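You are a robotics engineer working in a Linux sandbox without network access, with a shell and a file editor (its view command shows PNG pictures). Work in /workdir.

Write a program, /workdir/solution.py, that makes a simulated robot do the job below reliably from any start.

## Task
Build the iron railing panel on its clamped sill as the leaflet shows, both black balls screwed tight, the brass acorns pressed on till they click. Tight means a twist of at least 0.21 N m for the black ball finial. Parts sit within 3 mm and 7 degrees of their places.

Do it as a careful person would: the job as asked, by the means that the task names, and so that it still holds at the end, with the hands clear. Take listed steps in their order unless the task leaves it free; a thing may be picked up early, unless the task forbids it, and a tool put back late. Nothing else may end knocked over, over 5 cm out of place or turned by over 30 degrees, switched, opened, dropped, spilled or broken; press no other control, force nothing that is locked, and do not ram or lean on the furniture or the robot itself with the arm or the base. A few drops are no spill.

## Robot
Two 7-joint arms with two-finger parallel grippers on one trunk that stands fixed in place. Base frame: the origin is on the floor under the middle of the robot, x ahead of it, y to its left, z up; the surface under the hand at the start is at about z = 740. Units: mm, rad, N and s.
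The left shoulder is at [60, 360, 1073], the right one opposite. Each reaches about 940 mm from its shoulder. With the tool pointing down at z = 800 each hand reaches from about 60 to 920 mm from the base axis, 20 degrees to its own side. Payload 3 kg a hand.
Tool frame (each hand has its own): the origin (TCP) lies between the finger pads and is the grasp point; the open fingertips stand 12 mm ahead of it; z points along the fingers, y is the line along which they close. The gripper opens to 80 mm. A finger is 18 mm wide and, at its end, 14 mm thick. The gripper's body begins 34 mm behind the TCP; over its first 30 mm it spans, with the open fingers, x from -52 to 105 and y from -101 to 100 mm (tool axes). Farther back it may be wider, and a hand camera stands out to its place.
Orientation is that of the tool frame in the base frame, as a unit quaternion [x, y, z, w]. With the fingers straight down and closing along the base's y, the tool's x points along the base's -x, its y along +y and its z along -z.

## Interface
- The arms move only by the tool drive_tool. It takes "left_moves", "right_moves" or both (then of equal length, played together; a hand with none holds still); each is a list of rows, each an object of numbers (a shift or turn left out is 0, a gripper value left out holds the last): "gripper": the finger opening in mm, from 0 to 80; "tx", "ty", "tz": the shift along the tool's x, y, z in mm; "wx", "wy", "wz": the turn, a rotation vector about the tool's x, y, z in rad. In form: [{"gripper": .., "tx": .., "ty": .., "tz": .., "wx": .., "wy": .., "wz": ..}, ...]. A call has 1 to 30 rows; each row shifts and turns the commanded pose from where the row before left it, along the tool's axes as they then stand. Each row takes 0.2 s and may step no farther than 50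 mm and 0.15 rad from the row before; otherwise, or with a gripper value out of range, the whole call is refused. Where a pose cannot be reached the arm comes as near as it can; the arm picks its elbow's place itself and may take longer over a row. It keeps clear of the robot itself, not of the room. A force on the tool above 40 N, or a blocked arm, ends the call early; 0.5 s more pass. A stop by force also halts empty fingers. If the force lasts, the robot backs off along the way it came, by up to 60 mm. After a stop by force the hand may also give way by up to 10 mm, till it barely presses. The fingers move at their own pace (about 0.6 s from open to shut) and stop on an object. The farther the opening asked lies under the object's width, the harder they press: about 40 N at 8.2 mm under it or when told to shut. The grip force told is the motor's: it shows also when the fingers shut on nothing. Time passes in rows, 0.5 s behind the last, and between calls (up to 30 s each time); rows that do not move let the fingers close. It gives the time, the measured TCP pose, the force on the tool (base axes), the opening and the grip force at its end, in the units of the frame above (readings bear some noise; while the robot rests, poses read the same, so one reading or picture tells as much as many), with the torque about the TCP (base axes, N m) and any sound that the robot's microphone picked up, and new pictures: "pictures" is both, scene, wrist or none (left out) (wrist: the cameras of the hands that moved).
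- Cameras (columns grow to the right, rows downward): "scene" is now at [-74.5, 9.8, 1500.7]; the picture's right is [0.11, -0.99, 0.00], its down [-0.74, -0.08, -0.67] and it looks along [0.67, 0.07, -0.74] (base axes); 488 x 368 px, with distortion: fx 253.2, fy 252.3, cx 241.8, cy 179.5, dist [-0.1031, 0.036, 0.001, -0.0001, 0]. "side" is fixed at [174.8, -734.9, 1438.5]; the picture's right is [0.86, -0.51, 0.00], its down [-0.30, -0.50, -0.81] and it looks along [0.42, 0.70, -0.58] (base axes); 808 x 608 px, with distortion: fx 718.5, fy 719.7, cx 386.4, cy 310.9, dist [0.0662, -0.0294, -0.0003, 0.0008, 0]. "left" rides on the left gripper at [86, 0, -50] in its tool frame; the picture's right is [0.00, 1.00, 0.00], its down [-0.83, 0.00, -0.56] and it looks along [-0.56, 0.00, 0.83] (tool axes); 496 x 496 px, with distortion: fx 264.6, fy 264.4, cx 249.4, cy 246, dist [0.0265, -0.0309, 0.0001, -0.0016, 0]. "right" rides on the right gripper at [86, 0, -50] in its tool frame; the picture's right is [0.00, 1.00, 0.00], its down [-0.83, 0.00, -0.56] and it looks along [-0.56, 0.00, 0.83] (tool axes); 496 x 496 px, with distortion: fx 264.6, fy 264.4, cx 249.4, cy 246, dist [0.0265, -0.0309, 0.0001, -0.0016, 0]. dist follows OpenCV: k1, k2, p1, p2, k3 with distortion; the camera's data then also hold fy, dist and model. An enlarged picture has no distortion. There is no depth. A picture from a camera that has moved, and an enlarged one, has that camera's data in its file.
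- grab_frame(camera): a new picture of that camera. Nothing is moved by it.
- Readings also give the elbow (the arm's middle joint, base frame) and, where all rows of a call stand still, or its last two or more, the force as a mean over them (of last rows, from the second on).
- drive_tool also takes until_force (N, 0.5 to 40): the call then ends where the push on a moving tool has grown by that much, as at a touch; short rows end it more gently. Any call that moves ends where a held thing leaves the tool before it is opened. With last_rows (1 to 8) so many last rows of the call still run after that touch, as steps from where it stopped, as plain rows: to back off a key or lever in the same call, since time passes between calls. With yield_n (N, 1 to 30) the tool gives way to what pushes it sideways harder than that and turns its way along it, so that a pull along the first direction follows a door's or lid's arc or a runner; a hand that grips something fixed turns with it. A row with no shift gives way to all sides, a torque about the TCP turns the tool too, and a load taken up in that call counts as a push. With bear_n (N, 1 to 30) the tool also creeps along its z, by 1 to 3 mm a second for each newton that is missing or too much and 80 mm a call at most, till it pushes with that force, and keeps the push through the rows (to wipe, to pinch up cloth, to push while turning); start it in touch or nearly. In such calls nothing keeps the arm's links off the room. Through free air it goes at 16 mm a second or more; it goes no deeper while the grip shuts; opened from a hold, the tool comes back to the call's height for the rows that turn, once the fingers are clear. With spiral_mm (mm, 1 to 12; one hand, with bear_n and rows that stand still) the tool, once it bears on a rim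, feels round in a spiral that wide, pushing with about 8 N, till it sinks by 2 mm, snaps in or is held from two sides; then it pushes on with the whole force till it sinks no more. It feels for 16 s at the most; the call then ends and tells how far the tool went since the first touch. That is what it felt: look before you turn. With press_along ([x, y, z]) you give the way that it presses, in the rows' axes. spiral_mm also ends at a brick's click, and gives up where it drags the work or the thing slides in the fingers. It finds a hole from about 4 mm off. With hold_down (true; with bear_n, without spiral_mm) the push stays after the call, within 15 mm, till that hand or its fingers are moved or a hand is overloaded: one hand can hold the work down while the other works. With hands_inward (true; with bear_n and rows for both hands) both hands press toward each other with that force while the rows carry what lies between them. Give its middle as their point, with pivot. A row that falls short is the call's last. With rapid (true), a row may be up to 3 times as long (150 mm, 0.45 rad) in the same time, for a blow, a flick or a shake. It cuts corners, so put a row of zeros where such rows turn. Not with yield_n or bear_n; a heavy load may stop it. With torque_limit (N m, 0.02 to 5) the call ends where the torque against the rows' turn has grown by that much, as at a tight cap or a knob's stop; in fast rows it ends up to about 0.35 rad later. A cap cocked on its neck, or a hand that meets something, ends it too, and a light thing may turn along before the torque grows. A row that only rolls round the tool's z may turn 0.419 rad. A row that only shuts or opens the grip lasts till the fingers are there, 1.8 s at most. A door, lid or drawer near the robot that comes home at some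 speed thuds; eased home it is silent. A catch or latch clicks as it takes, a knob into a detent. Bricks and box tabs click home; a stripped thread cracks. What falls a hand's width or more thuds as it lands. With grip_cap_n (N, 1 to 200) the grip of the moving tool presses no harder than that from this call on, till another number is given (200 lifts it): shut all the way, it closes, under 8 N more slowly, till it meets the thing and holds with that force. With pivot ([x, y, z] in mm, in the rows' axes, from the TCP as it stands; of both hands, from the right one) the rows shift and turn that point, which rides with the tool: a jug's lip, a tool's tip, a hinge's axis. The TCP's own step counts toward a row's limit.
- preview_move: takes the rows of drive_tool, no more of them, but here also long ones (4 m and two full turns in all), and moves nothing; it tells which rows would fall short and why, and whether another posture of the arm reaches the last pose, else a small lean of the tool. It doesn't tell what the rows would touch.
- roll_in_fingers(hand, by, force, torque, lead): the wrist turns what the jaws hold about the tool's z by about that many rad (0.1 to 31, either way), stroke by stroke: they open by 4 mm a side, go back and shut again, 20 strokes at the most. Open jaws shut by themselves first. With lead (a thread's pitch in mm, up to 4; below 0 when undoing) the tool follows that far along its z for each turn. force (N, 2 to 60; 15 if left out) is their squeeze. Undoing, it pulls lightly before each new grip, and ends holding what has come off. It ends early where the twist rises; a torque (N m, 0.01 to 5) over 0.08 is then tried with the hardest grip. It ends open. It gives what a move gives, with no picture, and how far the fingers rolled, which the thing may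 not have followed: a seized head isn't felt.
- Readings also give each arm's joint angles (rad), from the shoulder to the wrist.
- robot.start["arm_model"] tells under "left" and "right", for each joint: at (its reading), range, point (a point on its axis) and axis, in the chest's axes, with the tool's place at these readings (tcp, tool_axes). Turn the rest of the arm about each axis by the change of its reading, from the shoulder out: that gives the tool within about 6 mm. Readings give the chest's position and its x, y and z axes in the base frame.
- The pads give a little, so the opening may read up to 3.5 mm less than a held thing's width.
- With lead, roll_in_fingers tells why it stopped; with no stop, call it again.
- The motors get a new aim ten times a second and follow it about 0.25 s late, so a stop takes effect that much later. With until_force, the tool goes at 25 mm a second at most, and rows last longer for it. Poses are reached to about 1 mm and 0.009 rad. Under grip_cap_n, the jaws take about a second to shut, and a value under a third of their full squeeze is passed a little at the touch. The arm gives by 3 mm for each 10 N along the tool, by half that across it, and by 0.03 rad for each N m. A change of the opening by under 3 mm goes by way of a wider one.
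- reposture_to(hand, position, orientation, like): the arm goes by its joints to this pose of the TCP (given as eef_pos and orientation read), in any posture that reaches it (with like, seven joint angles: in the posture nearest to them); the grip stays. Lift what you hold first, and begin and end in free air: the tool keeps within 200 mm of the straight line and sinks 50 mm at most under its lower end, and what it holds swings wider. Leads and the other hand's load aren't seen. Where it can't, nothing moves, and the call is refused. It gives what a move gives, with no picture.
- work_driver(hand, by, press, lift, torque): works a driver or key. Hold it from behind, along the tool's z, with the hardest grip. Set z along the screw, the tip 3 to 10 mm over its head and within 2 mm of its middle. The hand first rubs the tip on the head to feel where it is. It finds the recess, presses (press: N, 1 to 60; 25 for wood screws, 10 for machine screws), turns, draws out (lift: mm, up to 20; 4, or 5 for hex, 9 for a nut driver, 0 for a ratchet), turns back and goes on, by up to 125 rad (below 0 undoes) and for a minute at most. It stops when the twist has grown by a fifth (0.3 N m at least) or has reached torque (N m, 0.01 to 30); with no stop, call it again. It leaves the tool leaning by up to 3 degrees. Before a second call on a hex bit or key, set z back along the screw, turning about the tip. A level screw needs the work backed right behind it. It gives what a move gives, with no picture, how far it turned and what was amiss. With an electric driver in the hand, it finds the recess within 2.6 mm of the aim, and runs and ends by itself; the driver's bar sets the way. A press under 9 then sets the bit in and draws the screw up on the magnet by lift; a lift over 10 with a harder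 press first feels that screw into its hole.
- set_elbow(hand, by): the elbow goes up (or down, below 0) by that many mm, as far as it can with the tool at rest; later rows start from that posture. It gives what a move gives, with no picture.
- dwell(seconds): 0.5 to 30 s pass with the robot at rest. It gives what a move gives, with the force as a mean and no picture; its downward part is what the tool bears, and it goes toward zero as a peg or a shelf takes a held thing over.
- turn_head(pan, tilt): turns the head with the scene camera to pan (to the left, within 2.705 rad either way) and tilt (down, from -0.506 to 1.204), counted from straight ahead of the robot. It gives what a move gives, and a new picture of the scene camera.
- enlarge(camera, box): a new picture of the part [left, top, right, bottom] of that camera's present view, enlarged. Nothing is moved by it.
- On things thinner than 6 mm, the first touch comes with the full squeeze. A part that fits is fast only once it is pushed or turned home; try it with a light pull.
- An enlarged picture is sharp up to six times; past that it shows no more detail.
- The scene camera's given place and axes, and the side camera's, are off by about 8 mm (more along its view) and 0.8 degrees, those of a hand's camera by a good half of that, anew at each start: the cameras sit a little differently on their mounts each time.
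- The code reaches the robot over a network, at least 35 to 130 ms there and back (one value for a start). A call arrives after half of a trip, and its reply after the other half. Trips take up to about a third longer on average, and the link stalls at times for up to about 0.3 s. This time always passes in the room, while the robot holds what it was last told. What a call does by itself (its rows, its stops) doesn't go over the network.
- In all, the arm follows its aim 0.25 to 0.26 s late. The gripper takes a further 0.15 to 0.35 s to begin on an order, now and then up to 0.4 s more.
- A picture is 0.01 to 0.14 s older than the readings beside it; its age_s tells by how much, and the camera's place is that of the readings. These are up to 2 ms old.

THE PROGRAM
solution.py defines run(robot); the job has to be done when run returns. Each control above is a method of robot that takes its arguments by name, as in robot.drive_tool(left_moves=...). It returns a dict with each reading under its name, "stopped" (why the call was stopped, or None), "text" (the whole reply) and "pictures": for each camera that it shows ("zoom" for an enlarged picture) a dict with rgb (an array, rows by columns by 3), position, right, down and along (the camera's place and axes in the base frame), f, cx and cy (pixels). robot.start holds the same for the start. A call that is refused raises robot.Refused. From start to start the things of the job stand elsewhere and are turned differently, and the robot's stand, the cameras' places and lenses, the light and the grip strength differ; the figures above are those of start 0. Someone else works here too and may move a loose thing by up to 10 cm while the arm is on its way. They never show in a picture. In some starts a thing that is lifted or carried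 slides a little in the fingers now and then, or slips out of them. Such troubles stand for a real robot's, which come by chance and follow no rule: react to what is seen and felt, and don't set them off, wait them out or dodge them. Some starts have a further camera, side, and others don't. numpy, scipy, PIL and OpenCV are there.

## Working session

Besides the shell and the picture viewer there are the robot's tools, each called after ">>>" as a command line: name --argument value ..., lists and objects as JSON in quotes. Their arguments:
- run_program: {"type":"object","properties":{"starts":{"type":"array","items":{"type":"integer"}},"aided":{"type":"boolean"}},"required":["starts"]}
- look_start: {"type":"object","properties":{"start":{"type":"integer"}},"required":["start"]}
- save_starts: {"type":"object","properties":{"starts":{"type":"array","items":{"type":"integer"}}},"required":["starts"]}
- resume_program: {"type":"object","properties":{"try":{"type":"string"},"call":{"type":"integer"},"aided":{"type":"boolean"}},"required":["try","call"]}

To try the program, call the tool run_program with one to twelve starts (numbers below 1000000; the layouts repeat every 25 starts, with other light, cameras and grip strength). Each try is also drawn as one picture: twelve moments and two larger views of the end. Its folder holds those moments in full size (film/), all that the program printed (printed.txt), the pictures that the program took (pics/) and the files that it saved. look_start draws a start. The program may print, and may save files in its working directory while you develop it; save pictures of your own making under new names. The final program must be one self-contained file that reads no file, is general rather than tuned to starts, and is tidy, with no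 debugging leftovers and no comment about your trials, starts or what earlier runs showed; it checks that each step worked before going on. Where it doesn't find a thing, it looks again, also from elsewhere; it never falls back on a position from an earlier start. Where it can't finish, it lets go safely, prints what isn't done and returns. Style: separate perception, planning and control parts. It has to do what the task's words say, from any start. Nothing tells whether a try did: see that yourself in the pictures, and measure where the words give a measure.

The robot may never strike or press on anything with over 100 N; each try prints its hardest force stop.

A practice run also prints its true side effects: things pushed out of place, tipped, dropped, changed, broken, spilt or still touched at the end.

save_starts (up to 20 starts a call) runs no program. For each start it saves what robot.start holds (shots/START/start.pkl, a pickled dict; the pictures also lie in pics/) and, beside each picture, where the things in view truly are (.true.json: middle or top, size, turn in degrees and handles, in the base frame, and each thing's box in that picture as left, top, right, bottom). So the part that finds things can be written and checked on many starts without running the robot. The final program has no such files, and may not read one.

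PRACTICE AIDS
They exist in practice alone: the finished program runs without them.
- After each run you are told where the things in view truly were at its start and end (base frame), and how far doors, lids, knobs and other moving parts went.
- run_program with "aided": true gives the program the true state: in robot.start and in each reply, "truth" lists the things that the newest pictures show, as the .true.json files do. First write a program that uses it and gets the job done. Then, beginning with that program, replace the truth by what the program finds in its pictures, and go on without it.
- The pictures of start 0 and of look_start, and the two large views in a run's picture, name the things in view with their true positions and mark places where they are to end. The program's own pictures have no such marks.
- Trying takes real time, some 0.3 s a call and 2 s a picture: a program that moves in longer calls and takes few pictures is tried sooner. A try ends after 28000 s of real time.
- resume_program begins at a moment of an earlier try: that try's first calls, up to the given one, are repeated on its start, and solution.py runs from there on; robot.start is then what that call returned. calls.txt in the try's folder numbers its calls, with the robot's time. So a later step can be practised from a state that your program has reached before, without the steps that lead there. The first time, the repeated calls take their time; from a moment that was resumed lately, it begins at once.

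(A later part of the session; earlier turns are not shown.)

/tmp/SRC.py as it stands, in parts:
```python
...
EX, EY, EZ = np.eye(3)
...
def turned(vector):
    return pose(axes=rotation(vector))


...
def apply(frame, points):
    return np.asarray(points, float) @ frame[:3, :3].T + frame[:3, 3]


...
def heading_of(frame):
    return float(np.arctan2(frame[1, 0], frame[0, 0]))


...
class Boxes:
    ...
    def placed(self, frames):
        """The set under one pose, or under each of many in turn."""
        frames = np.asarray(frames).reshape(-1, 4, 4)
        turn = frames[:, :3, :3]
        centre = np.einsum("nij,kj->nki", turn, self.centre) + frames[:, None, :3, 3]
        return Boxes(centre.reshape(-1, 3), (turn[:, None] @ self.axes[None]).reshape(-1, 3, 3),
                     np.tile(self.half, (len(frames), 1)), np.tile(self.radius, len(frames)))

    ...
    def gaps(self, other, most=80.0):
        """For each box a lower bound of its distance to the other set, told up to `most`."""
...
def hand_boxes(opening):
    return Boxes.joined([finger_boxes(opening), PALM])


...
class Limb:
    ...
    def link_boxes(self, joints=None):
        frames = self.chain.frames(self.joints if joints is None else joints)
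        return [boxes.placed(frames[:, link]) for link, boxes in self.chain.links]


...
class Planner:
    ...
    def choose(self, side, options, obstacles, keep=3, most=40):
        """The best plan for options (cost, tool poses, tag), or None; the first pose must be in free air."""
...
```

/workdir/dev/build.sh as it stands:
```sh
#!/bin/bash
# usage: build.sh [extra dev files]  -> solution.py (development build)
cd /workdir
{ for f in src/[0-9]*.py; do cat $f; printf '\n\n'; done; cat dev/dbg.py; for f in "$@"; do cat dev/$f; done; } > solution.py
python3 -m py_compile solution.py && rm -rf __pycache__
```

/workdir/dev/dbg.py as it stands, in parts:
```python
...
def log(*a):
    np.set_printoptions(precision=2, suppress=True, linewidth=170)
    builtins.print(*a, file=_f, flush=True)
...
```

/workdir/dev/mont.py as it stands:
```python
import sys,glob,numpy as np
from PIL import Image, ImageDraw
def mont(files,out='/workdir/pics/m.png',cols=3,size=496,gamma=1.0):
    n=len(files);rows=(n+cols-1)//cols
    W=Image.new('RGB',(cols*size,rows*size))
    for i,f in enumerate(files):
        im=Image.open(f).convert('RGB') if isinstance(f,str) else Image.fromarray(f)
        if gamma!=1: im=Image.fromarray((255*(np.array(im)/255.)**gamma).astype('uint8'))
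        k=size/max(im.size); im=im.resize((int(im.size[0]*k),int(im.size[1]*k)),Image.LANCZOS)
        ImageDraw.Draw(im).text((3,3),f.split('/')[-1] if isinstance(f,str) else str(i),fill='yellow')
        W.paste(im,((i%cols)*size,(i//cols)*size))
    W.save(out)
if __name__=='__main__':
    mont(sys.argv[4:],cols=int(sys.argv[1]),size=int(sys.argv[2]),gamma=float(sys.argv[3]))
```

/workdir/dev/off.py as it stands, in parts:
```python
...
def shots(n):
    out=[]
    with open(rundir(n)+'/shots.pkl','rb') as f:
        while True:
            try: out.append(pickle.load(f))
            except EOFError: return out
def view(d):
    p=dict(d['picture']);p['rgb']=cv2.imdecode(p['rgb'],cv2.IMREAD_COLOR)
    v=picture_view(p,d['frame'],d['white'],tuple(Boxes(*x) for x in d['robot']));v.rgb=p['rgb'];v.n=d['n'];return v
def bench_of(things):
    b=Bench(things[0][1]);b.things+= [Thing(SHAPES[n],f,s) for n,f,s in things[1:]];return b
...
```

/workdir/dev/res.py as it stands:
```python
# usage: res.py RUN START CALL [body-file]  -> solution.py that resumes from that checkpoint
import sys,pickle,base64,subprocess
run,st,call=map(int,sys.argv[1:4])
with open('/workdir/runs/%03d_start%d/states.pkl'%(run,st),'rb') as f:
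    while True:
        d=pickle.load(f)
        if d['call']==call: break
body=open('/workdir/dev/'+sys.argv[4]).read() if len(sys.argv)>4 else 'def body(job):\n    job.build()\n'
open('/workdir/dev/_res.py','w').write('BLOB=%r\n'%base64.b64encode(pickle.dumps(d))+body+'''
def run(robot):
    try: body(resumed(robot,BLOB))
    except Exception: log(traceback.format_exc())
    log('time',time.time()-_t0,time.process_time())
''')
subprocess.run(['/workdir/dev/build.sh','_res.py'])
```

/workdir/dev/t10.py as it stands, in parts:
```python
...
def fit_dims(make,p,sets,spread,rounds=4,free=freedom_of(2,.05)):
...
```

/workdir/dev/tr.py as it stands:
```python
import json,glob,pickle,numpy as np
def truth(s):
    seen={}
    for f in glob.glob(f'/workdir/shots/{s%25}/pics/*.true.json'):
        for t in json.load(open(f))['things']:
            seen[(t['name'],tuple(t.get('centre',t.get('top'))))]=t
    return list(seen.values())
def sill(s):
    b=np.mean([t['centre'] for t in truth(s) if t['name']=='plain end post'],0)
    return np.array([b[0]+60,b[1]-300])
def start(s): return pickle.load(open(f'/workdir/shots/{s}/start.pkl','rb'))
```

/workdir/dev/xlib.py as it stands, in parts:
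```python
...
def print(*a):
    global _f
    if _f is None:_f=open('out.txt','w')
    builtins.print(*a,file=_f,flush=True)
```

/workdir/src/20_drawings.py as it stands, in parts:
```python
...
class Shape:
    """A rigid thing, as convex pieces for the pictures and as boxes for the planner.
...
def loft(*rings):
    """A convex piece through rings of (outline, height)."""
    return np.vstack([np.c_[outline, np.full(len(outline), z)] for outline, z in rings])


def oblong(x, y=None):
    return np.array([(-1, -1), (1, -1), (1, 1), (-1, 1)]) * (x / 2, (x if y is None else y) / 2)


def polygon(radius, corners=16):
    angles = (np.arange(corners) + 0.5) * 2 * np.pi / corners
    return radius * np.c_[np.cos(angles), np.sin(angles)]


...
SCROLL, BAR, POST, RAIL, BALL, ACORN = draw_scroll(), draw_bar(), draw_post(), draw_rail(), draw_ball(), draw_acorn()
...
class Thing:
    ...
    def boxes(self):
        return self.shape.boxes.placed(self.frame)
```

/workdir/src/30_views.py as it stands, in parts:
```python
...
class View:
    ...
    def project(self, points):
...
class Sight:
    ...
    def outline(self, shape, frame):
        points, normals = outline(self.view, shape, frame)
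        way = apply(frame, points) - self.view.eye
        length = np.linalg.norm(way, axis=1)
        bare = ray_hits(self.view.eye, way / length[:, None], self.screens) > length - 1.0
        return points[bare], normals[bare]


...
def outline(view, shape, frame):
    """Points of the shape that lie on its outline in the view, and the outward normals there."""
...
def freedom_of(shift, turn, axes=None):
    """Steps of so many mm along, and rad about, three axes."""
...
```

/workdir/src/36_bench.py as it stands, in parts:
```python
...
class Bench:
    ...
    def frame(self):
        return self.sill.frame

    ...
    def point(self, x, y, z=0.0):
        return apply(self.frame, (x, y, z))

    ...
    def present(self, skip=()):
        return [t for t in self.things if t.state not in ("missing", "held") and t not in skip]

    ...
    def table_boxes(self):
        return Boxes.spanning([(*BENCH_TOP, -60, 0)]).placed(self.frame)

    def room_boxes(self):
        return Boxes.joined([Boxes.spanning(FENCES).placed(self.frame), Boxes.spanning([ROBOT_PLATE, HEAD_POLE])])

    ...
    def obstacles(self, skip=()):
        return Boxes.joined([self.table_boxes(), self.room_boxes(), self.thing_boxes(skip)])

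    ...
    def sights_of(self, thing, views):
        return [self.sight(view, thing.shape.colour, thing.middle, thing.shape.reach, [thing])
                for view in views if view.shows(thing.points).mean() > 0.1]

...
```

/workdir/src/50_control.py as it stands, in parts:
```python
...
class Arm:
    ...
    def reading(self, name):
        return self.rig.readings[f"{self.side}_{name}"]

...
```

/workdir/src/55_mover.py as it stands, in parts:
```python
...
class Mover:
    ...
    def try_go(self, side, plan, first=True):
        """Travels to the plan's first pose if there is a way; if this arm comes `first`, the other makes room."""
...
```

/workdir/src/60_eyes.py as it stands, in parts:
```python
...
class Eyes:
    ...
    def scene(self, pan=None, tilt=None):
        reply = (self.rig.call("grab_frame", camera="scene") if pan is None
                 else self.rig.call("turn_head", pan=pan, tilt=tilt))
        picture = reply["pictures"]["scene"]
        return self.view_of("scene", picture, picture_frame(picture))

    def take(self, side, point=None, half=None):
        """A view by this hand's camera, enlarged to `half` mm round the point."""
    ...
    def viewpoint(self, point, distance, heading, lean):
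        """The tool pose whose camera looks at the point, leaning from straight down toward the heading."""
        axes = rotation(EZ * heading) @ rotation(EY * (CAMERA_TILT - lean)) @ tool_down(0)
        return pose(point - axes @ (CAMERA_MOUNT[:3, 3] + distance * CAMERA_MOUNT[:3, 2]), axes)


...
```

```bash
cd /workdir; cut -c1-200 runs/010_start18/out.txt | sed -n '1,150p' | grep -v "found?"
```

```text
leaflet [311.04  52.34   0.  ] 0.08 0.83 0.95
rack [-12.99 332.7    0.  ] -0.01 1.00 0.91
sill right 0.832512617111206 [560.  119.2 740. ] 1.304512053934559e-15
calibration right (array([-0.52,  2.41,  4.36]), array([-3.84,  6.09,  1.58]), array([564.97, 119.86, 739.93]), 3.1994426287646776, 0.09553736474454487)
sill left 0.820686399936676 [566.17 118.66 739.93] 0.013199442628764687
calibration left (array([-0.02, -0.8 , -9.75]), array([-0.28,  1.65,  4.55]), array([565.  , 119.61, 740.39]), 4.095599022863536, 0.0664121627518046)
leaflet [312.86  49.78   0.  ] 0.081 0.11 0.86
rack [ -8.47 334.94   0.  ] 0.003 0.47 0.89
block [  18.92 -334.74    0.  ] -0.001 0.54 0.96
batten [-139.04 -111.61    0.  ] 0.001 0.74 0.92
batten [-140.93  112.18    0.  ] 0.003 0.73 0.89
-- call 58 t 75.8 real 96 cpu 18
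inspect rail [17, 18, 19] 0.96 0.98 [-89.2   42.52   4.  ] (0.25941641105003654, 0.0011864214115356727)
transfer rail [-89.2   42.52   4.  ] -> table [ 10. 500.   4.] left width 25 cost 4.16 leans 0.00 0.00
still there rail 20 0.35 0.97 0.5
grip rail left short 0.1 gap 24.6 of 25.0 [-0.1 -0.4 -0.4] lean 0.00
set down rail [ 10. 500.   4.] short -0.3
inspect rail [21, 22, 23] 0.88 0.97 [ 10.49 499.46   4.  ] (0.7258232120683337, 0.0005354767875761446)
-- call 98 t 158.5 real 171 cpu 22
inspect ball [24, 25] 1.00 0.87 [69.77 86.53 19.  ] (0.6320159752672456, 0.025631824617433976)
transfer ball [69.77 86.53 19.  ] -> table [235. 350.   0.] left width 28 cost 2.02 leans 0.00 0.00
still there ball 26 1.00 0.88 0.2
grip ball left short 0.0 gap 28.4 of 28.0 [ 0.  -0.4  0.2] lean 0.00
set down ball [235. 350.   0.] short 0.0
inspect ball [27, 28] 1.00 0.85 [234.97 351.14  19.  ] (1.1421003564866516, 0.0018534811064558785)
-- call 130 t 209.2 real 223 cpu 27
-- call 130 t 209.2 real 230 cpu 33
inspect scroll [29, 30] 1.00 0.91 [ 100.73 -119.33    7.75] (0.4045425601828333, 0.003967094519433019)
transfer scroll [ 100.73 -119.33    7.75] -> seat [ -0.  112.5  28. ] right width 52 cost 3.93 leans 0.79 0.79
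still there scroll 31 1.00 0.82 0.3
grip scroll right short 0.3 gap 51.7 of 52.0 [ 0.5  0.4 -0.3] lean 0.79
held scroll [32, 33] 0.79 0.80 slide [-0.57 -0.24  0.53] turn [-1.16 15.42  0.05]
insert scroll [   0.  -112.5   28. ] short 0.9 [ 0.3 -0.6  0.7] lean 0.80
seated? scroll [34, 35] 0.65 0.96 [0.27 0.45 0.96] lean 0.004
-- call 172 t 279.9 real 305 cpu 37
inspect scroll [36, 37] 1.00 0.87 [ 165.38 -295.58    7.75] (0.5257292356293918, 0.00027142900712576895)
transfer scroll [ 165.38 -295.58    7.75] -> seat [ -0.  112.5  28. ] right width 52 cost 4.78 leans 0.00 1.57
still there scroll 38 1.00 0.92 0.7
grip scroll right short 0.2 gap 51.8 of 52.0 [0.8 0.7 0.9] lean 0.00
held scroll [39, 40] 0.63 0.96 slide [-0.13  0.04  1.07] turn [ 4.03 -8.54 -0.61]
insert scroll [ -0.  112.5  28. ] short 1.1 [ 0.7 -0.1  0.4] lean 1.58
seated? scroll [41, 42] 0.81 1.00 [0.33 0.32 1.11] lean 0.006
-- call 211 t 340.0 real 379 cpu 40
inspect scroll [43, 44] 1.00 0.85 [ -81.13 -454.62    7.75] (0.5849708685392303, 0.005303396540814283)
transfer scroll [ -81.13 -454.62    7.75] -> seat [ 0.  37.5 28. ] right width 52 cost 4.03 leans 0.26 1.31
still there scroll 45 1.00 0.91 0.8
grip scroll right short 0.4 gap 52.0 of 52.0 [-0.6 -0.2  0.1] lean 0.26
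held scroll [46, 47] 0.64 0.96 slide [-0.    0.29  0.88] turn [  3.92 -13.26   0.35]
insert scroll [ 0.  37.5 28. ] short 0.9 [-0.7 -0.3  0.5] lean 1.32
seated? scroll [48, 49] 0.71 0.99 [-0.14  0.24  0.75] lean 0.007
-- call 251 t 403.1 real 454 cpu 44
inspect scroll [50, 51] 1.00 0.87 [ 142.26 -482.47    7.75] (0.5437162439393847, 0.003741082421408768)
transfer scroll [ 142.26 -482.47    7.75] -> seat [ -0.  -37.5  28. ] right width 52 cost 4.45 leans 0.26 1.31
still there scroll 52 1.00 0.96 1.0
grip scroll right short 0.5 gap 51.8 of 52.0 [-0.3  0.1  0.5] lean 0.26
held scroll [53, 54] 0.64 0.95 slide [-0.47  0.36  1.36] turn [ 11.9  -12.65  -9.26]
insert scroll [ -0.  -37.5  28. ] short 0.6 [ 0.   0.1 -0.4] lean 1.32
seated? scroll [55, 56] 0.72 0.99 [-0.52  0.38  1.09] lean 0.005
-- call 294 t 469.9 real 533 cpu 48
-- call 294 t 469.9 real 538 cpu 53
inspect bar [57, 58, 59] 0.89 0.73 [ 40.87 274.97  95.  ] (0.5236121963472035, 0.12393390477008558)
transfer bar [ 40.87 274.97  95.  ] -> seat [ 0.  0. 28.] left width 14 cost 0.49 leans 0.00 0.00
still there bar 60 0.56 0.96 0.4
grip bar left short -1.3 gap 14.0 of 14.0 [-0.6 -0.7  0. ] lean 0.00
held bar [61, 62] 0.41 0.93 slide [ 1.46 -0.18  0.42] turn [ 4.58 -9.17 24.93]
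insert bar [  0. -75.  28.] short 0.7 [-2.   0.2 -1.2] lean 0.01
seated? bar [63, 64] 0.53 0.90 [0.44 0.12 1.27] lean 0.002
-- call 335 t 538.7 real 613 cpu 56
inspect bar [65, 66] 0.91 0.85 [ 41.11 334.75  95.  ] (0.8146485825563141, 0.1088529547577137)
transfer bar [ 41.11 334.75  95.  ] -> seat [ 0.  0. 28.] left width 14 cost 0.32 leans 0.00 0.00
still there bar 67 0.73 0.88 0.2
grip bar left short -0.6 gap 14.1 of 14.0 [0.  0.  0.2] lean 0.00
held bar [68, 69] 0.42 0.97 slide [ 0.58 -0.31  0.29] turn [ 1.48 -1.8  27.18]
insert bar [ 0.  0. 28.] short 0.9 [ 0.2  0.8 -3.2] lean 0.00
seated? bar [70, 71] 0.45 0.90 [ 0.51 -0.57  1.58] lean 0.002
-- call 371 t 594.9 real 674 cpu 59
inspect bar [72, 73] 0.99 0.93 [ 41.22 394.96  95.  ] (0.4390982245931187, 0.00470644500714883)
transfer bar [ 41.22 394.96  95.  ] -> seat [-0. 75. 28.] left width 14 cost 0.32 leans 0.00 0.00
still there bar 74 1.00 0.94 0.9
grip bar left short 0.6 gap 13.9 of 14.0 [ 0.7  0.3 -0.2] lean 0.00
held bar [75, 76] 0.41 0.98 slide [ 1.35 -0.32  0.44] turn [ 1.67 -4.4  25.7 ]
insert bar [-0. 75. 28.] short 0.6 [-0.4  0.5 -0.8] lean 0.01
seated? bar [77, 78] 0.46 0.92 [ 1.44 -0.27  0.64] lean 0.006
-- call 405 t 651.1 real 736 cpu 61
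-- call 405 t 651.1 real 736 cpu 61
inspect post [79, 80, 81] 0.97 0.84 [-58.76 305.59  94.  ] (0.4817526115620192, 0.15087996776606313)
transfer post [-58.76 305.59  94.  ] -> seat [   0. -150.   28.] left width 16 cost 0.45 leans 0.00 0.00
still there post 82 0.91 0.94 0.6
grip post left short 1.0 gap 15.9 of 16.0 [-0.1  0.4  0.5] lean 0.00
held post [83, 84] 0.68 0.97 slide [-0.71 -1.08 -0.65] turn [-2.75 -3.89 79.3 ]
held post [85, 86] 0.70 0.99 slide [ 0.01 -0.11 -0.19] turn [ 0.42 -0.76 23.3 ]
insert post [   0. -150.   28.] short 1.8 [-1.   0.4 -3.1] lean 0.01
seated? post [87, 88] 0.52 0.91 [1.59 1.44 1.64] lean 0.018
seated? post [87, 88, 89] 0.55 0.77 [-0.49  0.77  1.41] lean 0.001
-- call 459 t 727.9 real 826 cpu 64
inspect post [90, 91] 1.00 0.82 [-59.16 364.21  94.  ] (1.2230119125807164, 0.12188953103594947)
transfer post [-59.16 364.21  94.  ] -> seat [  0. 150.  28.] left width 16 cost 0.31 leans 0.00 0.00
still there post 92 1.00 1.00 0.3
grip post left short 0.0 gap 15.6 of 16.0 [0.7 1.  1.1] lean 0.00
held post [93, 94] 0.56 1.00 slide [-1.   -1.21 -0.86] turn [-5.24  9.1  96.58]
held post [95, 96] 0.58 0.88 slide [-4.77  0.68 -3.87] turn [ 4.45 -2.7  -7.42]
held post [97, 98] 0.55 0.98 slide [ 4.13 -0.43  2.53] turn [ 1.43 -4.84 84.76]
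TROUBLE the post cannot be put in as it is held 495
-- call 495 t 772.6 real 881 cpu 67
held post [99, 100] 0.77 0.94 slide [0.65 0.15 1.82] turn [ -2.88  10.9  -72.97]
held post [101, 102] 0.74 0.98 slide [ 0.75 -0.04 -0.48] turn [-0.9  -6.74 -0.28]
insert post [ -21.26 -377.57   28.  ] short 0.9 [-0.8 -0.2  4.1] lean 0.01
-- call 516 t 801.5 real 924 cpu 68
inspect post [103, 104] 1.00 0.80 [ -20.6  -376.91   94.  ] (0.9348949318651794, 0.19725128453516294)
transfer post [ -20.6  -376.91   94.  ] -> seat [  0. 150.  28.] left width 16 cost 0.98 leans 0.00 0.00
still there post 105 1.00 0.99 1.4
grip post left short 0.2 gap 15.8 of 16.0 [-3.3  1.6  0.8] lean 0.00
held post [106] 0.72 0.99 slide [-3.51 -0.27  0.58] turn [ 0.21 14.53 -3.08]
held post [107, 108] 0.78 0.99 slide [ 2.75  0.58 -0.58] turn [   0.82  -15.69 -109.99]
held post [109, 110] 0.77 0.86 slide [0.45 0.37 1.1 ] turn [  0.97  -0.29 -51.83]
insert post [  0. 150.  28.] short 19.3 [-0.1 -0.8 -3.4] lean 0.00
  spiral short 18.5 [0.2 2.  1.8] [ 4.76 -0.69 18.46]
held post [111, 112] 0.78 0.77 slide [ 0.69  0.25 -0.37] turn [ -3.64  28.98 -31.57]
insert post [  0. 150.  28.] short 19.3 [-0.5  1.7 -1.9] lean 0.03
  spiral short 18.1 [-1.1  3.8  5.7] [ 4.52 -2.02 18.11]
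held post [113, 114] 0.77 0.77 slide [ 0.02  0.22 -0.82] turn [ -2.9   33.21 -29.07]
insert post [  0. 150.  28.] short 19.6 [-0.5  1.1 -1.4] lean 0.06
  spiral short 17.9 [-0.4  4.4  7. ] [ 4.9  -2.08 17.92]
TROUBLE the post did not go into its hole 582
-- call 582 t 961.3 real 1125 cpu 73
held post [115, 116] 0.79 0.69 slide [-2.5  -1.19 -2.38] turn [ 11.93  27.7  117.46]
held post [117, 118] 0.77 0.92 slide [-1.56 -0.01  0.77] turn [ 1.78 26.   15.33]
insert post [ -20.89 -291.57   28.  ] short -0.1 [-0.2  1.4  3.1] lean 0.12
-- call 600 t 992.1 real 1168 cpu 75
inspect post [119, 120, 121] 1.00 0.83 [ -21.14 -291.1    94.  ] (0.5306992525652369, 0.08514220337308571)
transfer post [ -21.14 -291.1    94.  ] -> seat [  0. 150.  28.] left width 16 cost 0.52 leans 0.00 0.00
still there post 122 1.00 0.77 4.6
TROUBLE the post is no longer where it was 621
-- call 621 t 1027.2 real 1197 cpu 77
inspect post [123, 124, 125] 1.00 0.82 [ -20.92 -291.14   94.  ] (0.2191161079781139, 0.00857555903659863)
transfer post [ -20.92 -291.14   94.  ] -> seat [  0. 150.  28.] left width 16 cost 0.52 leans 0.00 0.00
still there post 126 1.00 0.75 4.9
TROUBLE the post is no longer where it was 641
-- call 641 t 1060.0 real 1223 cpu 79
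```

```bash
cd /workdir; for s in 11 12; do echo == $s; cut -c1-180 runs/010_start$s/out.txt | grep -v "found?" | grep -E "transfer|TROUBLE|post|gone|again|insert scroll|set down|still there scroll" | head -48; done; grep -n "REFUSED" runs/010_start11/trace.txt | head; grep -B12 -m1 "REFUSED" runs/010_start11/trace.txt | cut -c1-220
```

```text
== 11
transfer rail [-97.13   6.56   4.  ] -> table [ 10. 500.   4.] left width 25 cost 4.10 leans 0.00 0.00
set down rail [ 10. 500.   4.] short 1.6
transfer ball [81.34 96.57 19.  ] -> table [160. 375.   0.] left width 28 cost 7.19 leans 0.00 0.00
TROUBLE there is no place to lay the ball down 110
set down ball [235. 425.   0.] short 0.2
transfer scroll [ 130.72 -141.5     7.75] -> seat [   0.  -112.5   28. ] right width 52 cost 3.33 leans 0.52 1.05
still there scroll 29 1.00 0.77 0.5
insert scroll [   0.  -112.5   28. ] short 1.3 [-0.9 -0.6  0.3] lean 1.03
transfer scroll [ 137.   -249.63    7.75] -> seat [  0.  112.5  28. ] right width 52 cost 4.63 leans 0.26 1.31
still there scroll 37 1.00 0.82 1.3
insert scroll [  0.  112.5  28. ] short 1.0 [ 0.4 -1.   5.7] lean 1.33
transfer scroll [ -97.71 -295.31    7.75] -> seat [  0.  -37.5  28. ] left width 52 cost 4.09 leans 0.26 1.31
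still there scroll 44 1.00 0.82 0.8
insert scroll [  0.  -37.5  28. ] short 0.9 [ 0.1  0.6 -0.8] lean 1.33
transfer scroll [ -75.8  -483.49    7.75] -> seat [ 0.  37.5 28. ] right width 52 cost 5.05 leans 0.26 1.31
still there scroll 51 1.00 0.87 1.2
insert scroll [ 0.  37.5 28. ] short 0.8 [-0.6 -1.7  5.5] lean 1.35
transfer bar [ 40.05 275.4   95.  ] -> seat [ 0.  0. 28.] left width 14 cost 0.44 leans 0.00 0.00
transfer bar [ 40.56 334.91  95.  ] -> seat [ 0.  0. 28.] left width 14 cost 0.30 leans 0.00 0.00
transfer bar [ 40.53 395.03  95.  ] -> seat [ 0. 75. 28.] left width 14 cost 0.27 leans 0.00 0.00
inspect post [79, 80, 81] 0.95 0.79 [-59.53 305.19  94.  ] (0.9779833485956395, 0.11505261176078693)
transfer post [-59.53 305.19  94.  ] -> seat [  0. 150.  28.] left width 16 cost 0.20 leans 0.00 0.00
still there post 82 0.87 0.99 1.2
grip post left short 0.1 gap 15.9 of 16.0 [-0.1  0.1  0.2] lean 0.00
held post [83, 84] 0.74 0.92 slide [-1.26 -0.48 -2.06] turn [-1.24 -1.28 82.55]
held post [85, 86] 0.58 0.87 slide [ 0.14 -0.2  -0.35] turn [ 3.65 -8.09 91.78]
held post [87, 88] 0.58 0.86 slide [-0.28 -0.29 -0.36] turn [-1.35  0.41 73.18]
TROUBLE the post cannot be put in as it is held 442
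TROUBLE the left arm would not move: it found no way there; nothing moved 448
TROUBLE the left arm would not move: it found no way there; nothing moved 449
TROUBLE the left arm would not move: it found no way there; nothing moved 450
TROUBLE the left arm would not move: it found no way there; nothing moved 451
TROUBLE the left arm would not move: it found no way there; nothing moved 452
TROUBLE the left arm would not move: it found no way there; nothing moved 453
TROUBLE the left arm would not move: it found no way there; nothing moved 454
TROUBLE the left arm would not move: it found no way there; nothing moved 455
== 12
transfer scroll [ 61.96 -93.97  10.35] -> table [ 222.25 -496.22    7.75] right width 52 cost 2.60 leans 0.11 0.00
still there scroll 19 0.78 0.71 0.2
set down scroll [ 222.25 -496.22    7.75] short -0.6
transfer acorn [ 126.23 -185.89   21.3 ] -> table [-140. -300.    0.] right width 28.5 cost 2.24 leans 0.00 0.00
set down acorn [-140. -300.    0.] short -0.2
transfer scroll [-214.33 -190.59    7.75] -> seat [ 0.  37.5 28. ] right width 52 cost 4.02 leans 0.26 1.31
still there scroll 31 1.00 0.85 0.9
insert scroll [ 0.  37.5 28. ] short 0.8 [ 0.3  0.1 -0.8] lean 1.31
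transfer scroll [ 181.19 -318.54    7.75] -> seat [  0.  112.5  28. ] right width 52 cost 4.32 leans 0.26 1.31
still there scroll 38 1.00 0.91 0.7
insert scroll [  0.  112.5  28. ] short 0.5 [-2.5 -0.8  5.2] lean 1.32
transfer scroll [ 209.56 -474.45    7.75] -> seat [   0.  -112.5   28. ] right width 52 cost 3.50 leans 0.79 0.79
still there scroll 43 1.00 0.79 0.1
insert scroll [   0.  -112.5   28. ] short 1.2 [ 0.1 -0.5  0.1] lean 0.80
transfer scroll [-131.96 -517.3     7.75] -> seat [  0.  -37.5  28. ] right width 52 cost 5.68 leans 0.26 1.31
still there scroll 50 1.00 0.04 0.9
TROUBLE the scroll is no longer where it was 243
  again 0.53 0.11 [-149.51 -489.45   11.13]
transfer scroll [-158.52 -426.68    7.75] -> seat [  0.  -37.5  28. ] right width 52 cost 5.75 leans 0.52 1.05
still there scroll 58 1.00 0.96 1.6
insert scroll [  0.  -37.5  28. ] short 0.8 [-1.5 -0.4  0.8] lean 1.05
transfer bar [ 40.15 275.28  95.  ] -> seat [ 0. -0. 28.] left width 14 cost 0.52 leans 0.00 0.00
transfer bar [ 40.29 335.11  95.  ] -> seat [ 0. -0. 28.] left width 14 cost 0.34 leans 0.00 0.00
transfer bar [ 40.19 394.89  95.  ] -> seat [ 0. 75. 28.] left width 14 cost 0.33 leans 0.00 0.00
inspect post [84, 85] 0.86 0.84 [-60.11 305.49  94.  ] (0.7187597863949732, 0.13021072734365213)
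transfer post [-60.11 305.49  94.  ] -> seat [  0. 150.  28.] left width 16 cost 0.49 leans 0.00 0.00
still there post 86 0.85 0.80 3.1
TROUBLE the post is no longer where it was 423
inspect post [87, 88] 0.87 0.82 [-60.02 305.66  94.  ] (0.18710249142358498, 0.002595476183208944)
transfer post [-60.02 305.66  94.  ] -> seat [  0. 150.  28.] left width 16 cost 0.48 leans 0.00 0.00
still there post 89 0.83 0.91 2.6
grip post left short -0.0 gap 16.0 of 16.0 [ 0.4 -0.5 -0.5] lean 0.00
held post [90, 91] 0.73 0.98 slide [-1.3  -0.56 -0.01] turn [-2.06  2.85 64.89]
held post [92, 93] 0.61 0.93 slide [-0.64  0.02 -1.97] turn [ 4.81 -5.5  88.34]
held post [94, 95] 0.61 0.94 slide [-0.09 -0.17 -0.35] turn [-0.46  0.47 65.95]
TROUBLE the post cannot be put in as it is held 462
held post [96, 97] 0.73 0.74 slide [-0.08 -0.19  1.67] turn [-2.03  3.65 54.67]
insert post [ -19.73 -291.7    28.  ] short 20.3 [-0.9 -2.6 -1. ] lean 0.00
held post [98, 99] 0.73 0.73 slide [-0.4  -0.11 -2.71] turn [-0.94 14.1  53.97]
held post [100, 101] 0.73 0.73 slide [ 0.17 -0.    0.01] turn [ 1.41 -0.95 59.16]
insert post [ -19.73 -291.7    28.  ] short 21.9 [-1.6 -1.2 -2.6] lean 0.01
held post [102, 103] 0.74 0.42 slide [-3.67  0.22 -1.12] turn [ -27.7  -215.04    4.16]
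TROUBLE the post could not be made out in the fingers 498
held post [104, 105] 0.75 0.42 slide [-3.03  0.2  -0.97] turn [ -18.32 -145.39  -25.99]
TROUBLE the post could not be made out in the fingers 504
held post [106, 107] 0.75 0.42 slide [-2.8   0.2  -0.96] turn [ -17.79 -146.93  -26.8 ]
TROUBLE the post could not be made out in the fingers 510
held post [108, 109] 0.75 0.42 slide [-2.71  0.29 -0.95] turn [ -16.64 -148.5   -27.44]
446:446 reposture_to REFUSED it found no way there; nothing moved
448:448 reposture_to REFUSED it found no way there; nothing moved
449:449 reposture_to REFUSED it found no way there; nothing moved
450:450 reposture_to REFUSED it found no way there; nothing moved
451:451 reposture_to REFUSED it found no way there; nothing moved
452:452 reposture_to REFUSED it found no way there; nothing moved
453:453 reposture_to REFUSED it found no way there; nothing moved
454:454 reposture_to REFUSED it found no way there; nothing moved
455:455 reposture_to REFUSED it found no way there; nothing moved
434 777/3.3 678.2 reposture_to {'hand': 'right'} [[494.8, 47.5, 1074.3], [-0.6, -0.4, 0.2], 79.8, 0.0]
435 778/1.2 679.3 dwell {'seconds': 0.5} []
436 780/1.1 None enlarge {'camera': 'right', 'box': [150, 141, 363, 354]} ['2.33 times; it has an f, cx and cy of its own']
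437 782/1.6 680.6 reposture_to {'hand': 'left'} [[566.0, 171.0, 1012.8], [-0.2, -0.3, -3.5], 15.9, 27.9]
438 783/1.2 681.6 dwell {'seconds': 0.5} []
439 784/1.2 None enlarge {'camera': 'left', 'box': [48, 66, 456, 474]} ['1.19 times; it has an f, cx and cy of its own']
440 786/1.9 683.3 reposture_to {'hand': 'right'} [[494.7, 47.8, 1074.1], [-0.7, 0.5, 0.2], 79.8, 0.0]
441 787/1.3 684.4 dwell {'seconds': 0.5} []
442 788/1.1 None enlarge {'camera': 'right', 'box': [149, 142, 362, 355]} ['2.33 times; it has an f, cx and cy of its own']
443 793/4.0 687.0 reposture_to {'hand': 'right'} [[390.0, -380.2, 1129.9], [1.5, 0.7, -0.1], 79.8, 0.1]
444 795/1.2 687.9 reposture_to {'hand': 'right'} [[390.3, -380.0, 1129.9], [0.1, 0.5, -0.2], 79.8, 0.1]
445 800/5.2 691.1 reposture_to {'hand': 'left'} [[681.6, 44.3, 1053.6], [0.6, -0.3, -2.2], 15.9, 27.5]
446 reposture_to REFUSED it found no way there; nothing moved
```

```bash
cd /workdir; python3 - <<'EOF'
def sub(path,*pairs):
    s=open(path).read()
    for a,b in pairs:
        assert a in s,(path,a)
        s=s.replace(a,b)
    open(path,'w').write(s)
open('/workdir/dev/ed.py','w').write('''def sub(path,*pairs):
    path='/workdir/src/'+path
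    s=open(path).read()
    for a,b in pairs:
        assert a in s,(path,a)
        s=s.replace(a,b)
    open(path,'w').write(s)
def cut(path,a,b,new):
    path='/workdir/src/'+path
    s=open(path).read();i=s.index(a);j=s.index(b,i) if b else len(s)
    open(path,'w').write(s[:i]+new+s[j:])
''')
EOF
cd dev; cat > t17.py <<'EOF'
from off import *
ims=[]
for key,ns in (((10,12),(84,85,86,90,91,102,103)),((10,18),(122,))):
    S=shots(key)
    for n in ns:
        b=bench_of(S[n]['things']);v=view(S[n])
        im=(np.clip(v.image*(1.,.9,.75),0,1)**.6*255).astype('uint8')
        for t in b.things:
            if t.shape is POST:
                pts,_=outline(v,t.shape,t.frame)
                for u in v.project(apply(t.frame,pts)):
                    if 0<=u[0]<495 and 0<=u[1]<495: im[int(round(u[1])),int(round(u[0]))]=(0,255,0)
        ims.append(im)
mont(ims,cols=4,size=496)
S=shots((10,11));print(S[-1]['joints'])
EOF
python3 t17.py; sed -n '445,447p' ../runs/010_start11/calls.txt | cut -c1-400
```

```text
{'left': array([ 0.28,  0.04,  0.08,  2.17, -0.02,  0.93, -1.02]), 'right': array([ 0.48, -0.04,  0.27,  2.27,  0.35,  0.45, -0.58])}
445 691.1 s reposture_to
446 692.1 s reposture_to
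447 699.1 s reposture_to
```

View /workdir/pics/m.png

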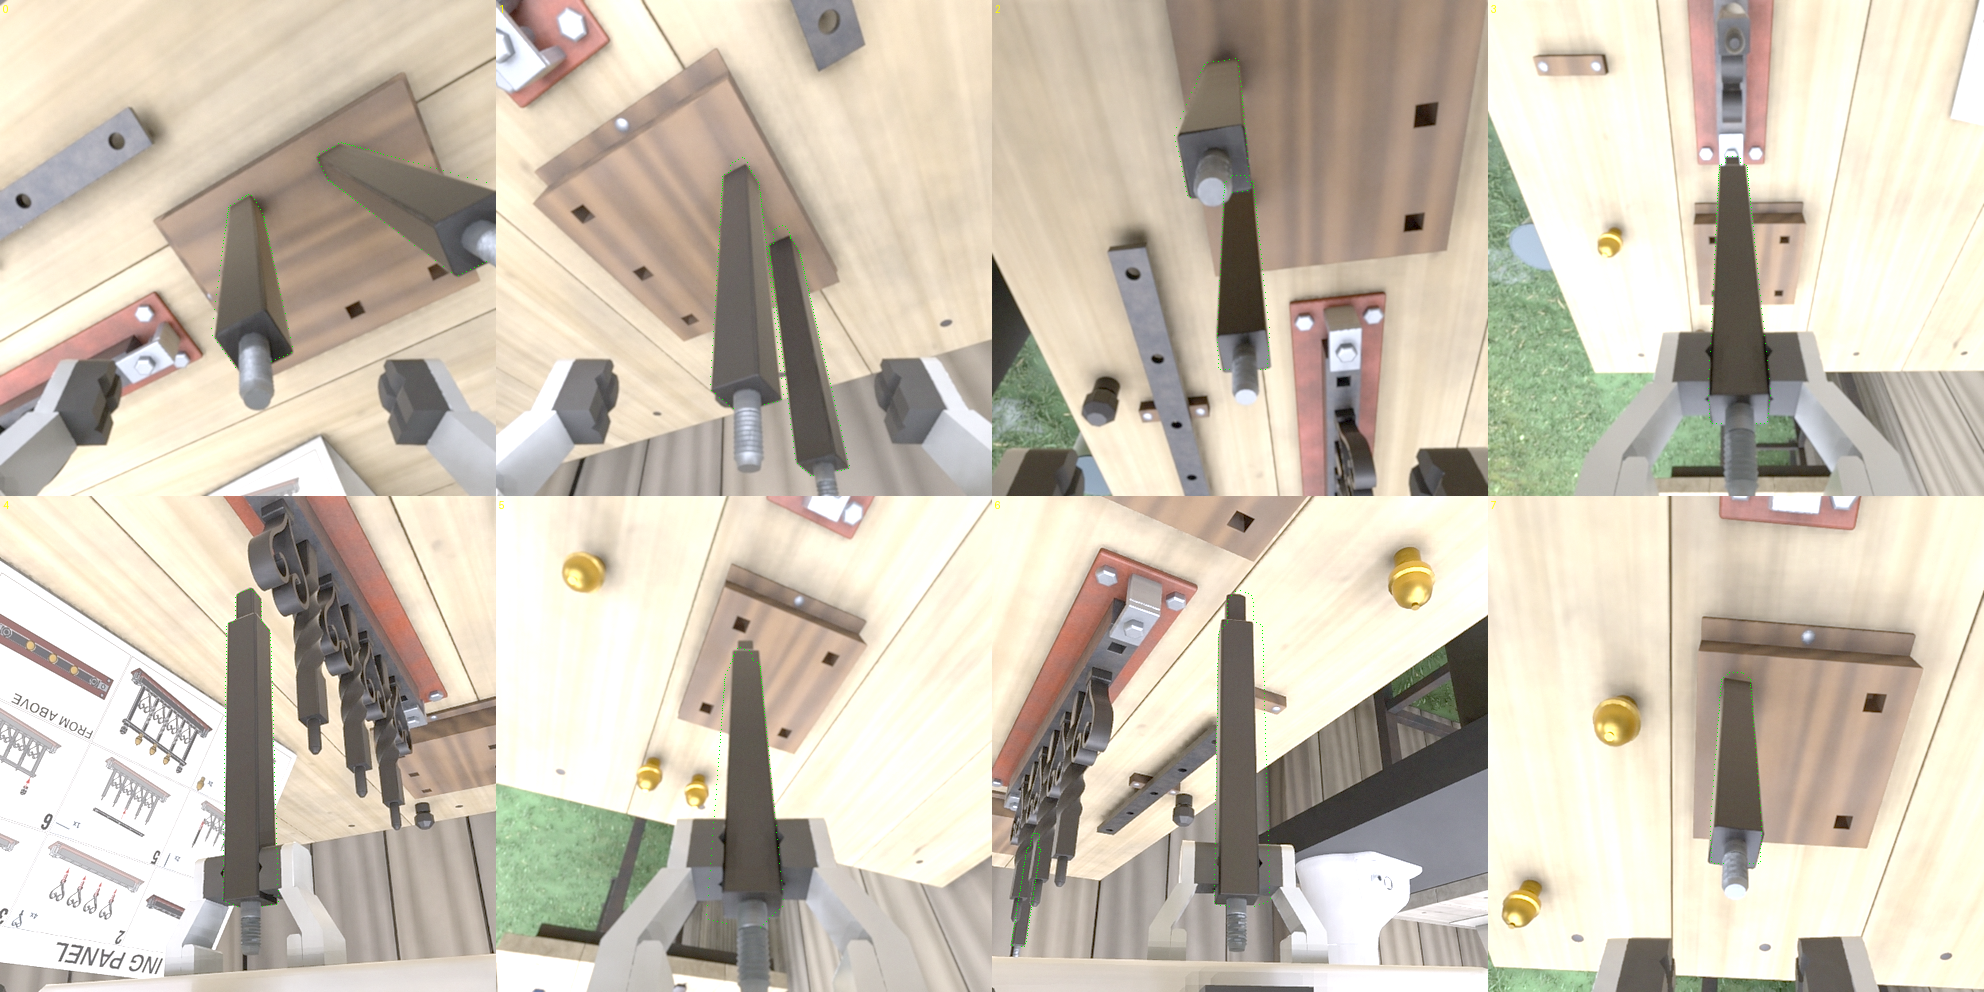

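```bash
cd /workdir/dev; cat > t18.py <<'EOF'
from t10 import *
def bev(w,b):
    h=w/2;return np.array([(h,b-h),(h,h-b),(h-b,h),(b-h,h),(-h,h-b),(-h,b-h),(b-h,-h),(h-b,-h)])
def mk(base,f):
    def make(p):
        w,b,sh,tw,tb,tl,tip,cl=p[:8]
        t=loft((oblong(tip),-tl),(bev(tw,tb),cl-tl),(bev(tw,tb),0))
        return Shape(base.name,'iron',[t]+f(p),base.boxes,base.middle,np.pi/2,rough=base.rough)
    return make
post=mk(POST,lambda p:[loft((bev(p[0],p[1]),0),(bev(p[0],p[1]),p[2]))])
bar=mk(BAR,lambda p:[loft((bev(p[0],p[1]),0),(bev(p[0],p[1]),p[8])),loft((bev(p[0],p[1]),p[9]),(bev(p[0],p[1]),p[2])),
   loft((polygon(p[10], 10), p[2]), (polygon(p[10], 10), p[2] + p[11]), (polygon(p[12], 10), p[2] + p[13]))])
free=freedom_of(2,(.03,.03,1e-5))
for sh,make,p0,items in ((POST,post,[16,.7,134,10,.7,22,5.5,2.7],(((10,12),(84,85,86),0),((10,12),(90,91),1),((10,18),(79,80,81,82),0),((10,18),(83,84),1),((10,11),(83,84),1),((10,11),(79,80,81),0))),
     (BAR,bar,[14,.7,134,10,.7,22,5.5,2.7,28,114,3.9,18,1.6,22],(((10,18),(61,62),1),((10,18),(68,69),1),((10,18),(75,76),1),((10,18),(72,73,74),0),((10,18),(65,66,67),0)))):
    sets=[]
    for key,ns,held in items:
        S=shots(key);b=bench_of(S[ns[-1]]['things']);V=[view(S[k]) for k in ns]
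        c=[t for t in b.things if t.shape is sh and (t.state=='held')==held]
        p=min(c,key=lambda t:np.linalg.norm(V[0].project(t.middle)-248))
        if held:
            tool=S[ns[0]]['tools']['left'];h=heading_of(tool)
        else: h=0
        d=(heading_of(p.frame)-h+np.pi/4)%(np.pi/2)-np.pi/4
        p.frame=p.frame@turned(-EZ*d)
        sets.append([p.frame,b.sights_of(p,V)])
    fit_dims(make,p0,sets,[1]*len(p0),3,free)
EOF
python3 t18.py
```

```text
  match 0.90 [554.9  375.07 834.25]
  match 0.97 [614.55 -80.63 953.68]
  match 0.89 [504.8  424.71 834.7 ]
  match 0.96 [565.08 -30.46 954.64]
  match 0.96 [ 565.15 -130.8   954.55]
  match 0.86 [505.07 324.95 834.22]
0 0.18800381145647266 [ 15.6    0.55 134.97   9.74   0.81  21.78   5.49   2.92]
  match 0.90 [555.   374.95 833.54]
  match 0.98 [614.62 -80.54 953.75]
  match 0.90 [504.88 424.78 833.93]
  match 0.98 [565.15 -30.34 954.44]
  match 0.97 [ 565.12 -130.66  954.48]
  match 0.86 [505.18 324.95 833.43]
1 0.0907660144912406 [ 15.55   0.51 135.34   9.75   0.83  21.77   5.48   2.94]
  match 0.90 [555.01 374.97 833.22]
  match 0.98 [614.64 -80.49 953.56]
  match 0.90 [504.88 424.79 833.6 ]
  match 0.99 [565.14 -30.37 954.56]
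  match 0.95 [ 565.12 -130.65  954.45]
  match 0.86 [505.18 324.95 833.08]
2 0.08587558327122788 [ 15.53   0.49 135.48   9.75   0.84  21.84   5.5    2.92]
  match 0.94 [565.2   45.5  954.24]
  match 0.96 [565.32 121.34 954.75]
  match 0.98 [564.6  196.58 955.01]
  match 0.92 [604.86 514.69 835.6 ]
  match 0.89 [604.9  454.64 835.62]
0 0.13929073173544204 [ 13.85   0.8  134.64   9.84   0.79  21.87   5.51   2.92  29.34 113.23   3.92  17.8    1.86  21.05]
  match 0.94 [565.23  45.55 953.97]
  match 0.96 [565.3  121.3  954.61]
  match 0.96 [564.62 196.61 954.67]
  match 0.95 [604.87 514.75 835.12]
  match 0.91 [604.85 454.67 835.2 ]
1 0.07346342719126696 [ 13.85   0.81 134.83   9.81   0.78  21.88   5.52   2.92  30.03 112.6    3.93  17.77   1.89  20.92]
  match 0.94 [565.27  45.61 953.82]
  match 0.97 [565.25 121.18 954.79]
  match 0.96 [564.65 196.68 954.53]
  match 0.95 [604.87 514.75 834.98]
  match 0.91 [604.85 454.67 835.05]
2 0.07473756239761739 [ 13.83   0.77 134.86   9.8    0.76  21.84   5.5    2.93  28.73 112.91   3.91  17.83   1.85  20.95]
```

```bash
cd /workdir; sed -n '445,449p' runs/010_start11/trace.txt | cut -c1-200; grep -c REFUSED runs/010_*/trace.txt; grep -i -h "sound\|heard\|click\|thud" runs/010_*/trace.txt | cut -c1-250 | head; grep -h "until_force" runs/010_start18/trace.txt | cut -c1-330 | head -12
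```

```text
445 800/5.2 691.1 reposture_to {'hand': 'left'} [[681.6, 44.3, 1053.6], [0.6, -0.3, -2.2], 15.9, 27.5]
446 reposture_to REFUSED it found no way there; nothing moved
447 802/1.8 692.1 reposture_to {'hand': 'left'} [[634.9, -121.7, 1005.9], [-0.2, -0.2, -3.2], 15.9, 28.3]
448 reposture_to REFUSED it found no way there; nothing moved
449 reposture_to REFUSED it found no way there; nothing moved
runs/010_start11/trace.txt:9
runs/010_start12/trace.txt:0
runs/010_start18/trace.txt:1
75 129/2.4 114.8 drive_tool {'left_moves': 10, 'until_force': 5.0} [[474.1, 176.9, 754.3], [-0.5, 0.3, 0.2], 38.8, 0.1]
81 144/5.5 129.0 drive_tool {'left_moves': 30, 'until_force': 3.0} [[558.3, 619.9, 808.2], [-0.3, 0.0, -4.8], 24.6, 35.2]
82 149/4.5 133.7 drive_tool {'left_moves': 20, 'until_force': 3.0} ['the left forearm leant on something, up to 4 N', "stopped in row 20 (left hand): the force on the tool changed by as much as was asked; the commanded pose now lies on the row's line, as far along as the tool got", [559.0, 619.2, 754.0], [-1.3, 0.0, -1.4], 24.6,
113 196/1.9 183.2 drive_tool {'left_moves': 10, 'until_force': 5.0} [[634.5, 206.9, 765.7], [0.9, -0.6, 0.1], 41.9, 0.1]
119 210/4.6 196.0 drive_tool {'left_moves': 18, 'until_force': 3.0} ["stopped in row 18 (left hand): the force on the tool changed by as much as was asked; the commanded pose now lies on the row's line, as far along as the tool got", [798.6, 471.9, 765.4], [-0.2, -0.4, -0.4], 28.4, 36.3]
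148 260/1.9 244.2 drive_tool {'right_moves': 10, 'until_force': 5.0} [[675.5, -30.3, 758.8], [1.1, 0.2, 0.9], 66.3, 0.0]
162 293/5.2 266.8 drive_tool {'right_moves': 17, 'until_force': 8.0} ["stopped in row 17 (right hand): the force on the tool changed by as much as was asked; the commanded pose now lies on the row's line, as far along as the tool got", [577.5, 7.7, 826.1], [0.3, -0.6, 0.7], 51.7, 36.0]
187 327/1.9 305.5 drive_tool {'right_moves': 10, 'until_force': 5.0} [[706.8, -193.3, 754.6], [-0.5, -0.1, -0.2], 65.6, 0.1]
201 367/6.0 328.1 drive_tool {'right_moves': 17, 'until_force': 8.0} ["stopped in row 17 (right hand): the force on the tool changed by as much as was asked; the commanded pose now lies on the row's line, as far along as the tool got", [557.9, 232.3, 824.5], [0.7, -0.1, 0.4], 51.7, 36.0]
224 400/2.1 359.5 drive_tool {'right_moves': 10, 'until_force': 5.0} [[512.1, -353.5, 756.5], [0.0, 0.2, 0.8], 65.8, 0.2]
240 440/6.0 388.4 drive_tool {'right_moves': 17, 'until_force': 8.0} ["stopped in row 17 (right hand): the force on the tool changed by as much as was asked; the commanded pose now lies on the row's line, as far along as the tool got", [555.6, 157.5, 826.0], [-0.7, -0.3, 0.5], 52.0, 36.0]
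265 474/1.7 425.1 drive_tool {'right_moves': 10, 'until_force': 5.0} [[683.6, -381.2, 756.6], [-0.8, 0.6, -0.3], 65.7, 0.0]
```

View /workdir/runs/010_start11/film.png

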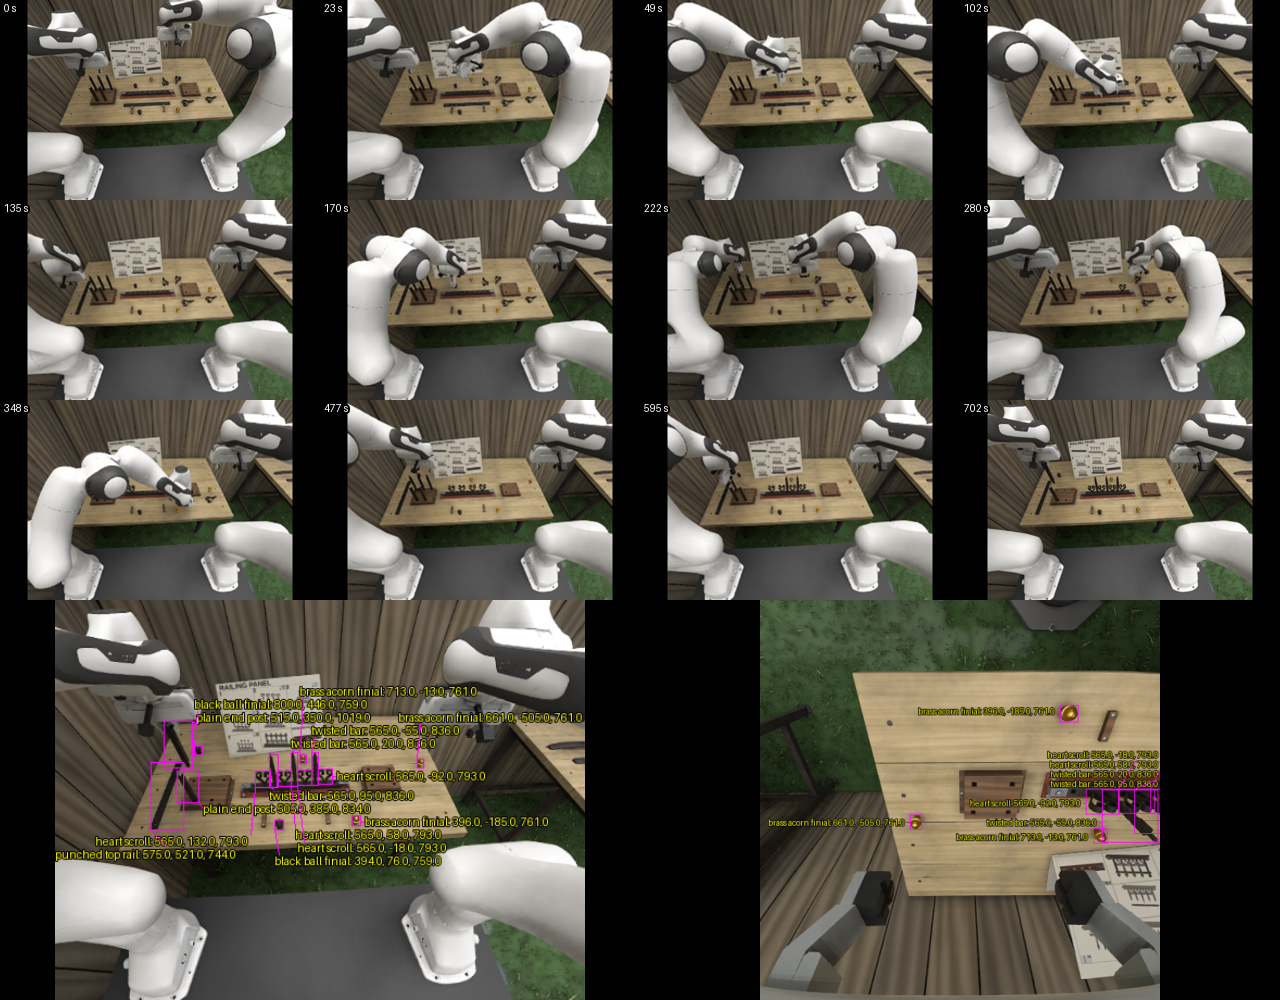

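```bash
cd /workdir; cat > dev/b1.py <<'EOF'
def body(job):
    a=job.arms['left'];b=job.bench
    for a_ in job.arms.values(): a_.aim=a_.tool
    log(a.limb.joints,a.tool,a.reading('elbow'))
    for k,B in enumerate(a.limb.link_boxes()+[hand_boxes(a.gap).placed(a.tool)]):
        log(k,[(t.shape.name,round(B.gaps(t.boxes()).min())) for t in b.present() if B.gaps(t.boxes()).min()<70],B.gaps(b.room_boxes()).min(),B.gaps(b.table_boxes()).min())
    job.eyes.scene(0.75,0.6)
    for pt,h in ((b.point(-10,450,200),1.3),(b.point(-100,500,250),1.0)):
        o=[(0,[job.eyes.viewpoint(pt,d,h,l)],None) for d in (380,450) for l in (1.2,1.0)]
        p=job.mover.planner.choose('right',o,job.mover.obstacles('right'))
        if p and job.mover.try_go('right',p,False): job.eyes.take('right')
EOF
python3 - <<'EOF'
import re
s=open('/workdir/dev/res.py').read()
s=s.replace("if d['call']==call: break","if d['call']==call: break")
EOF
python3 dev/res.py 10 18 58 b1.py
```

```text
(no output)
```

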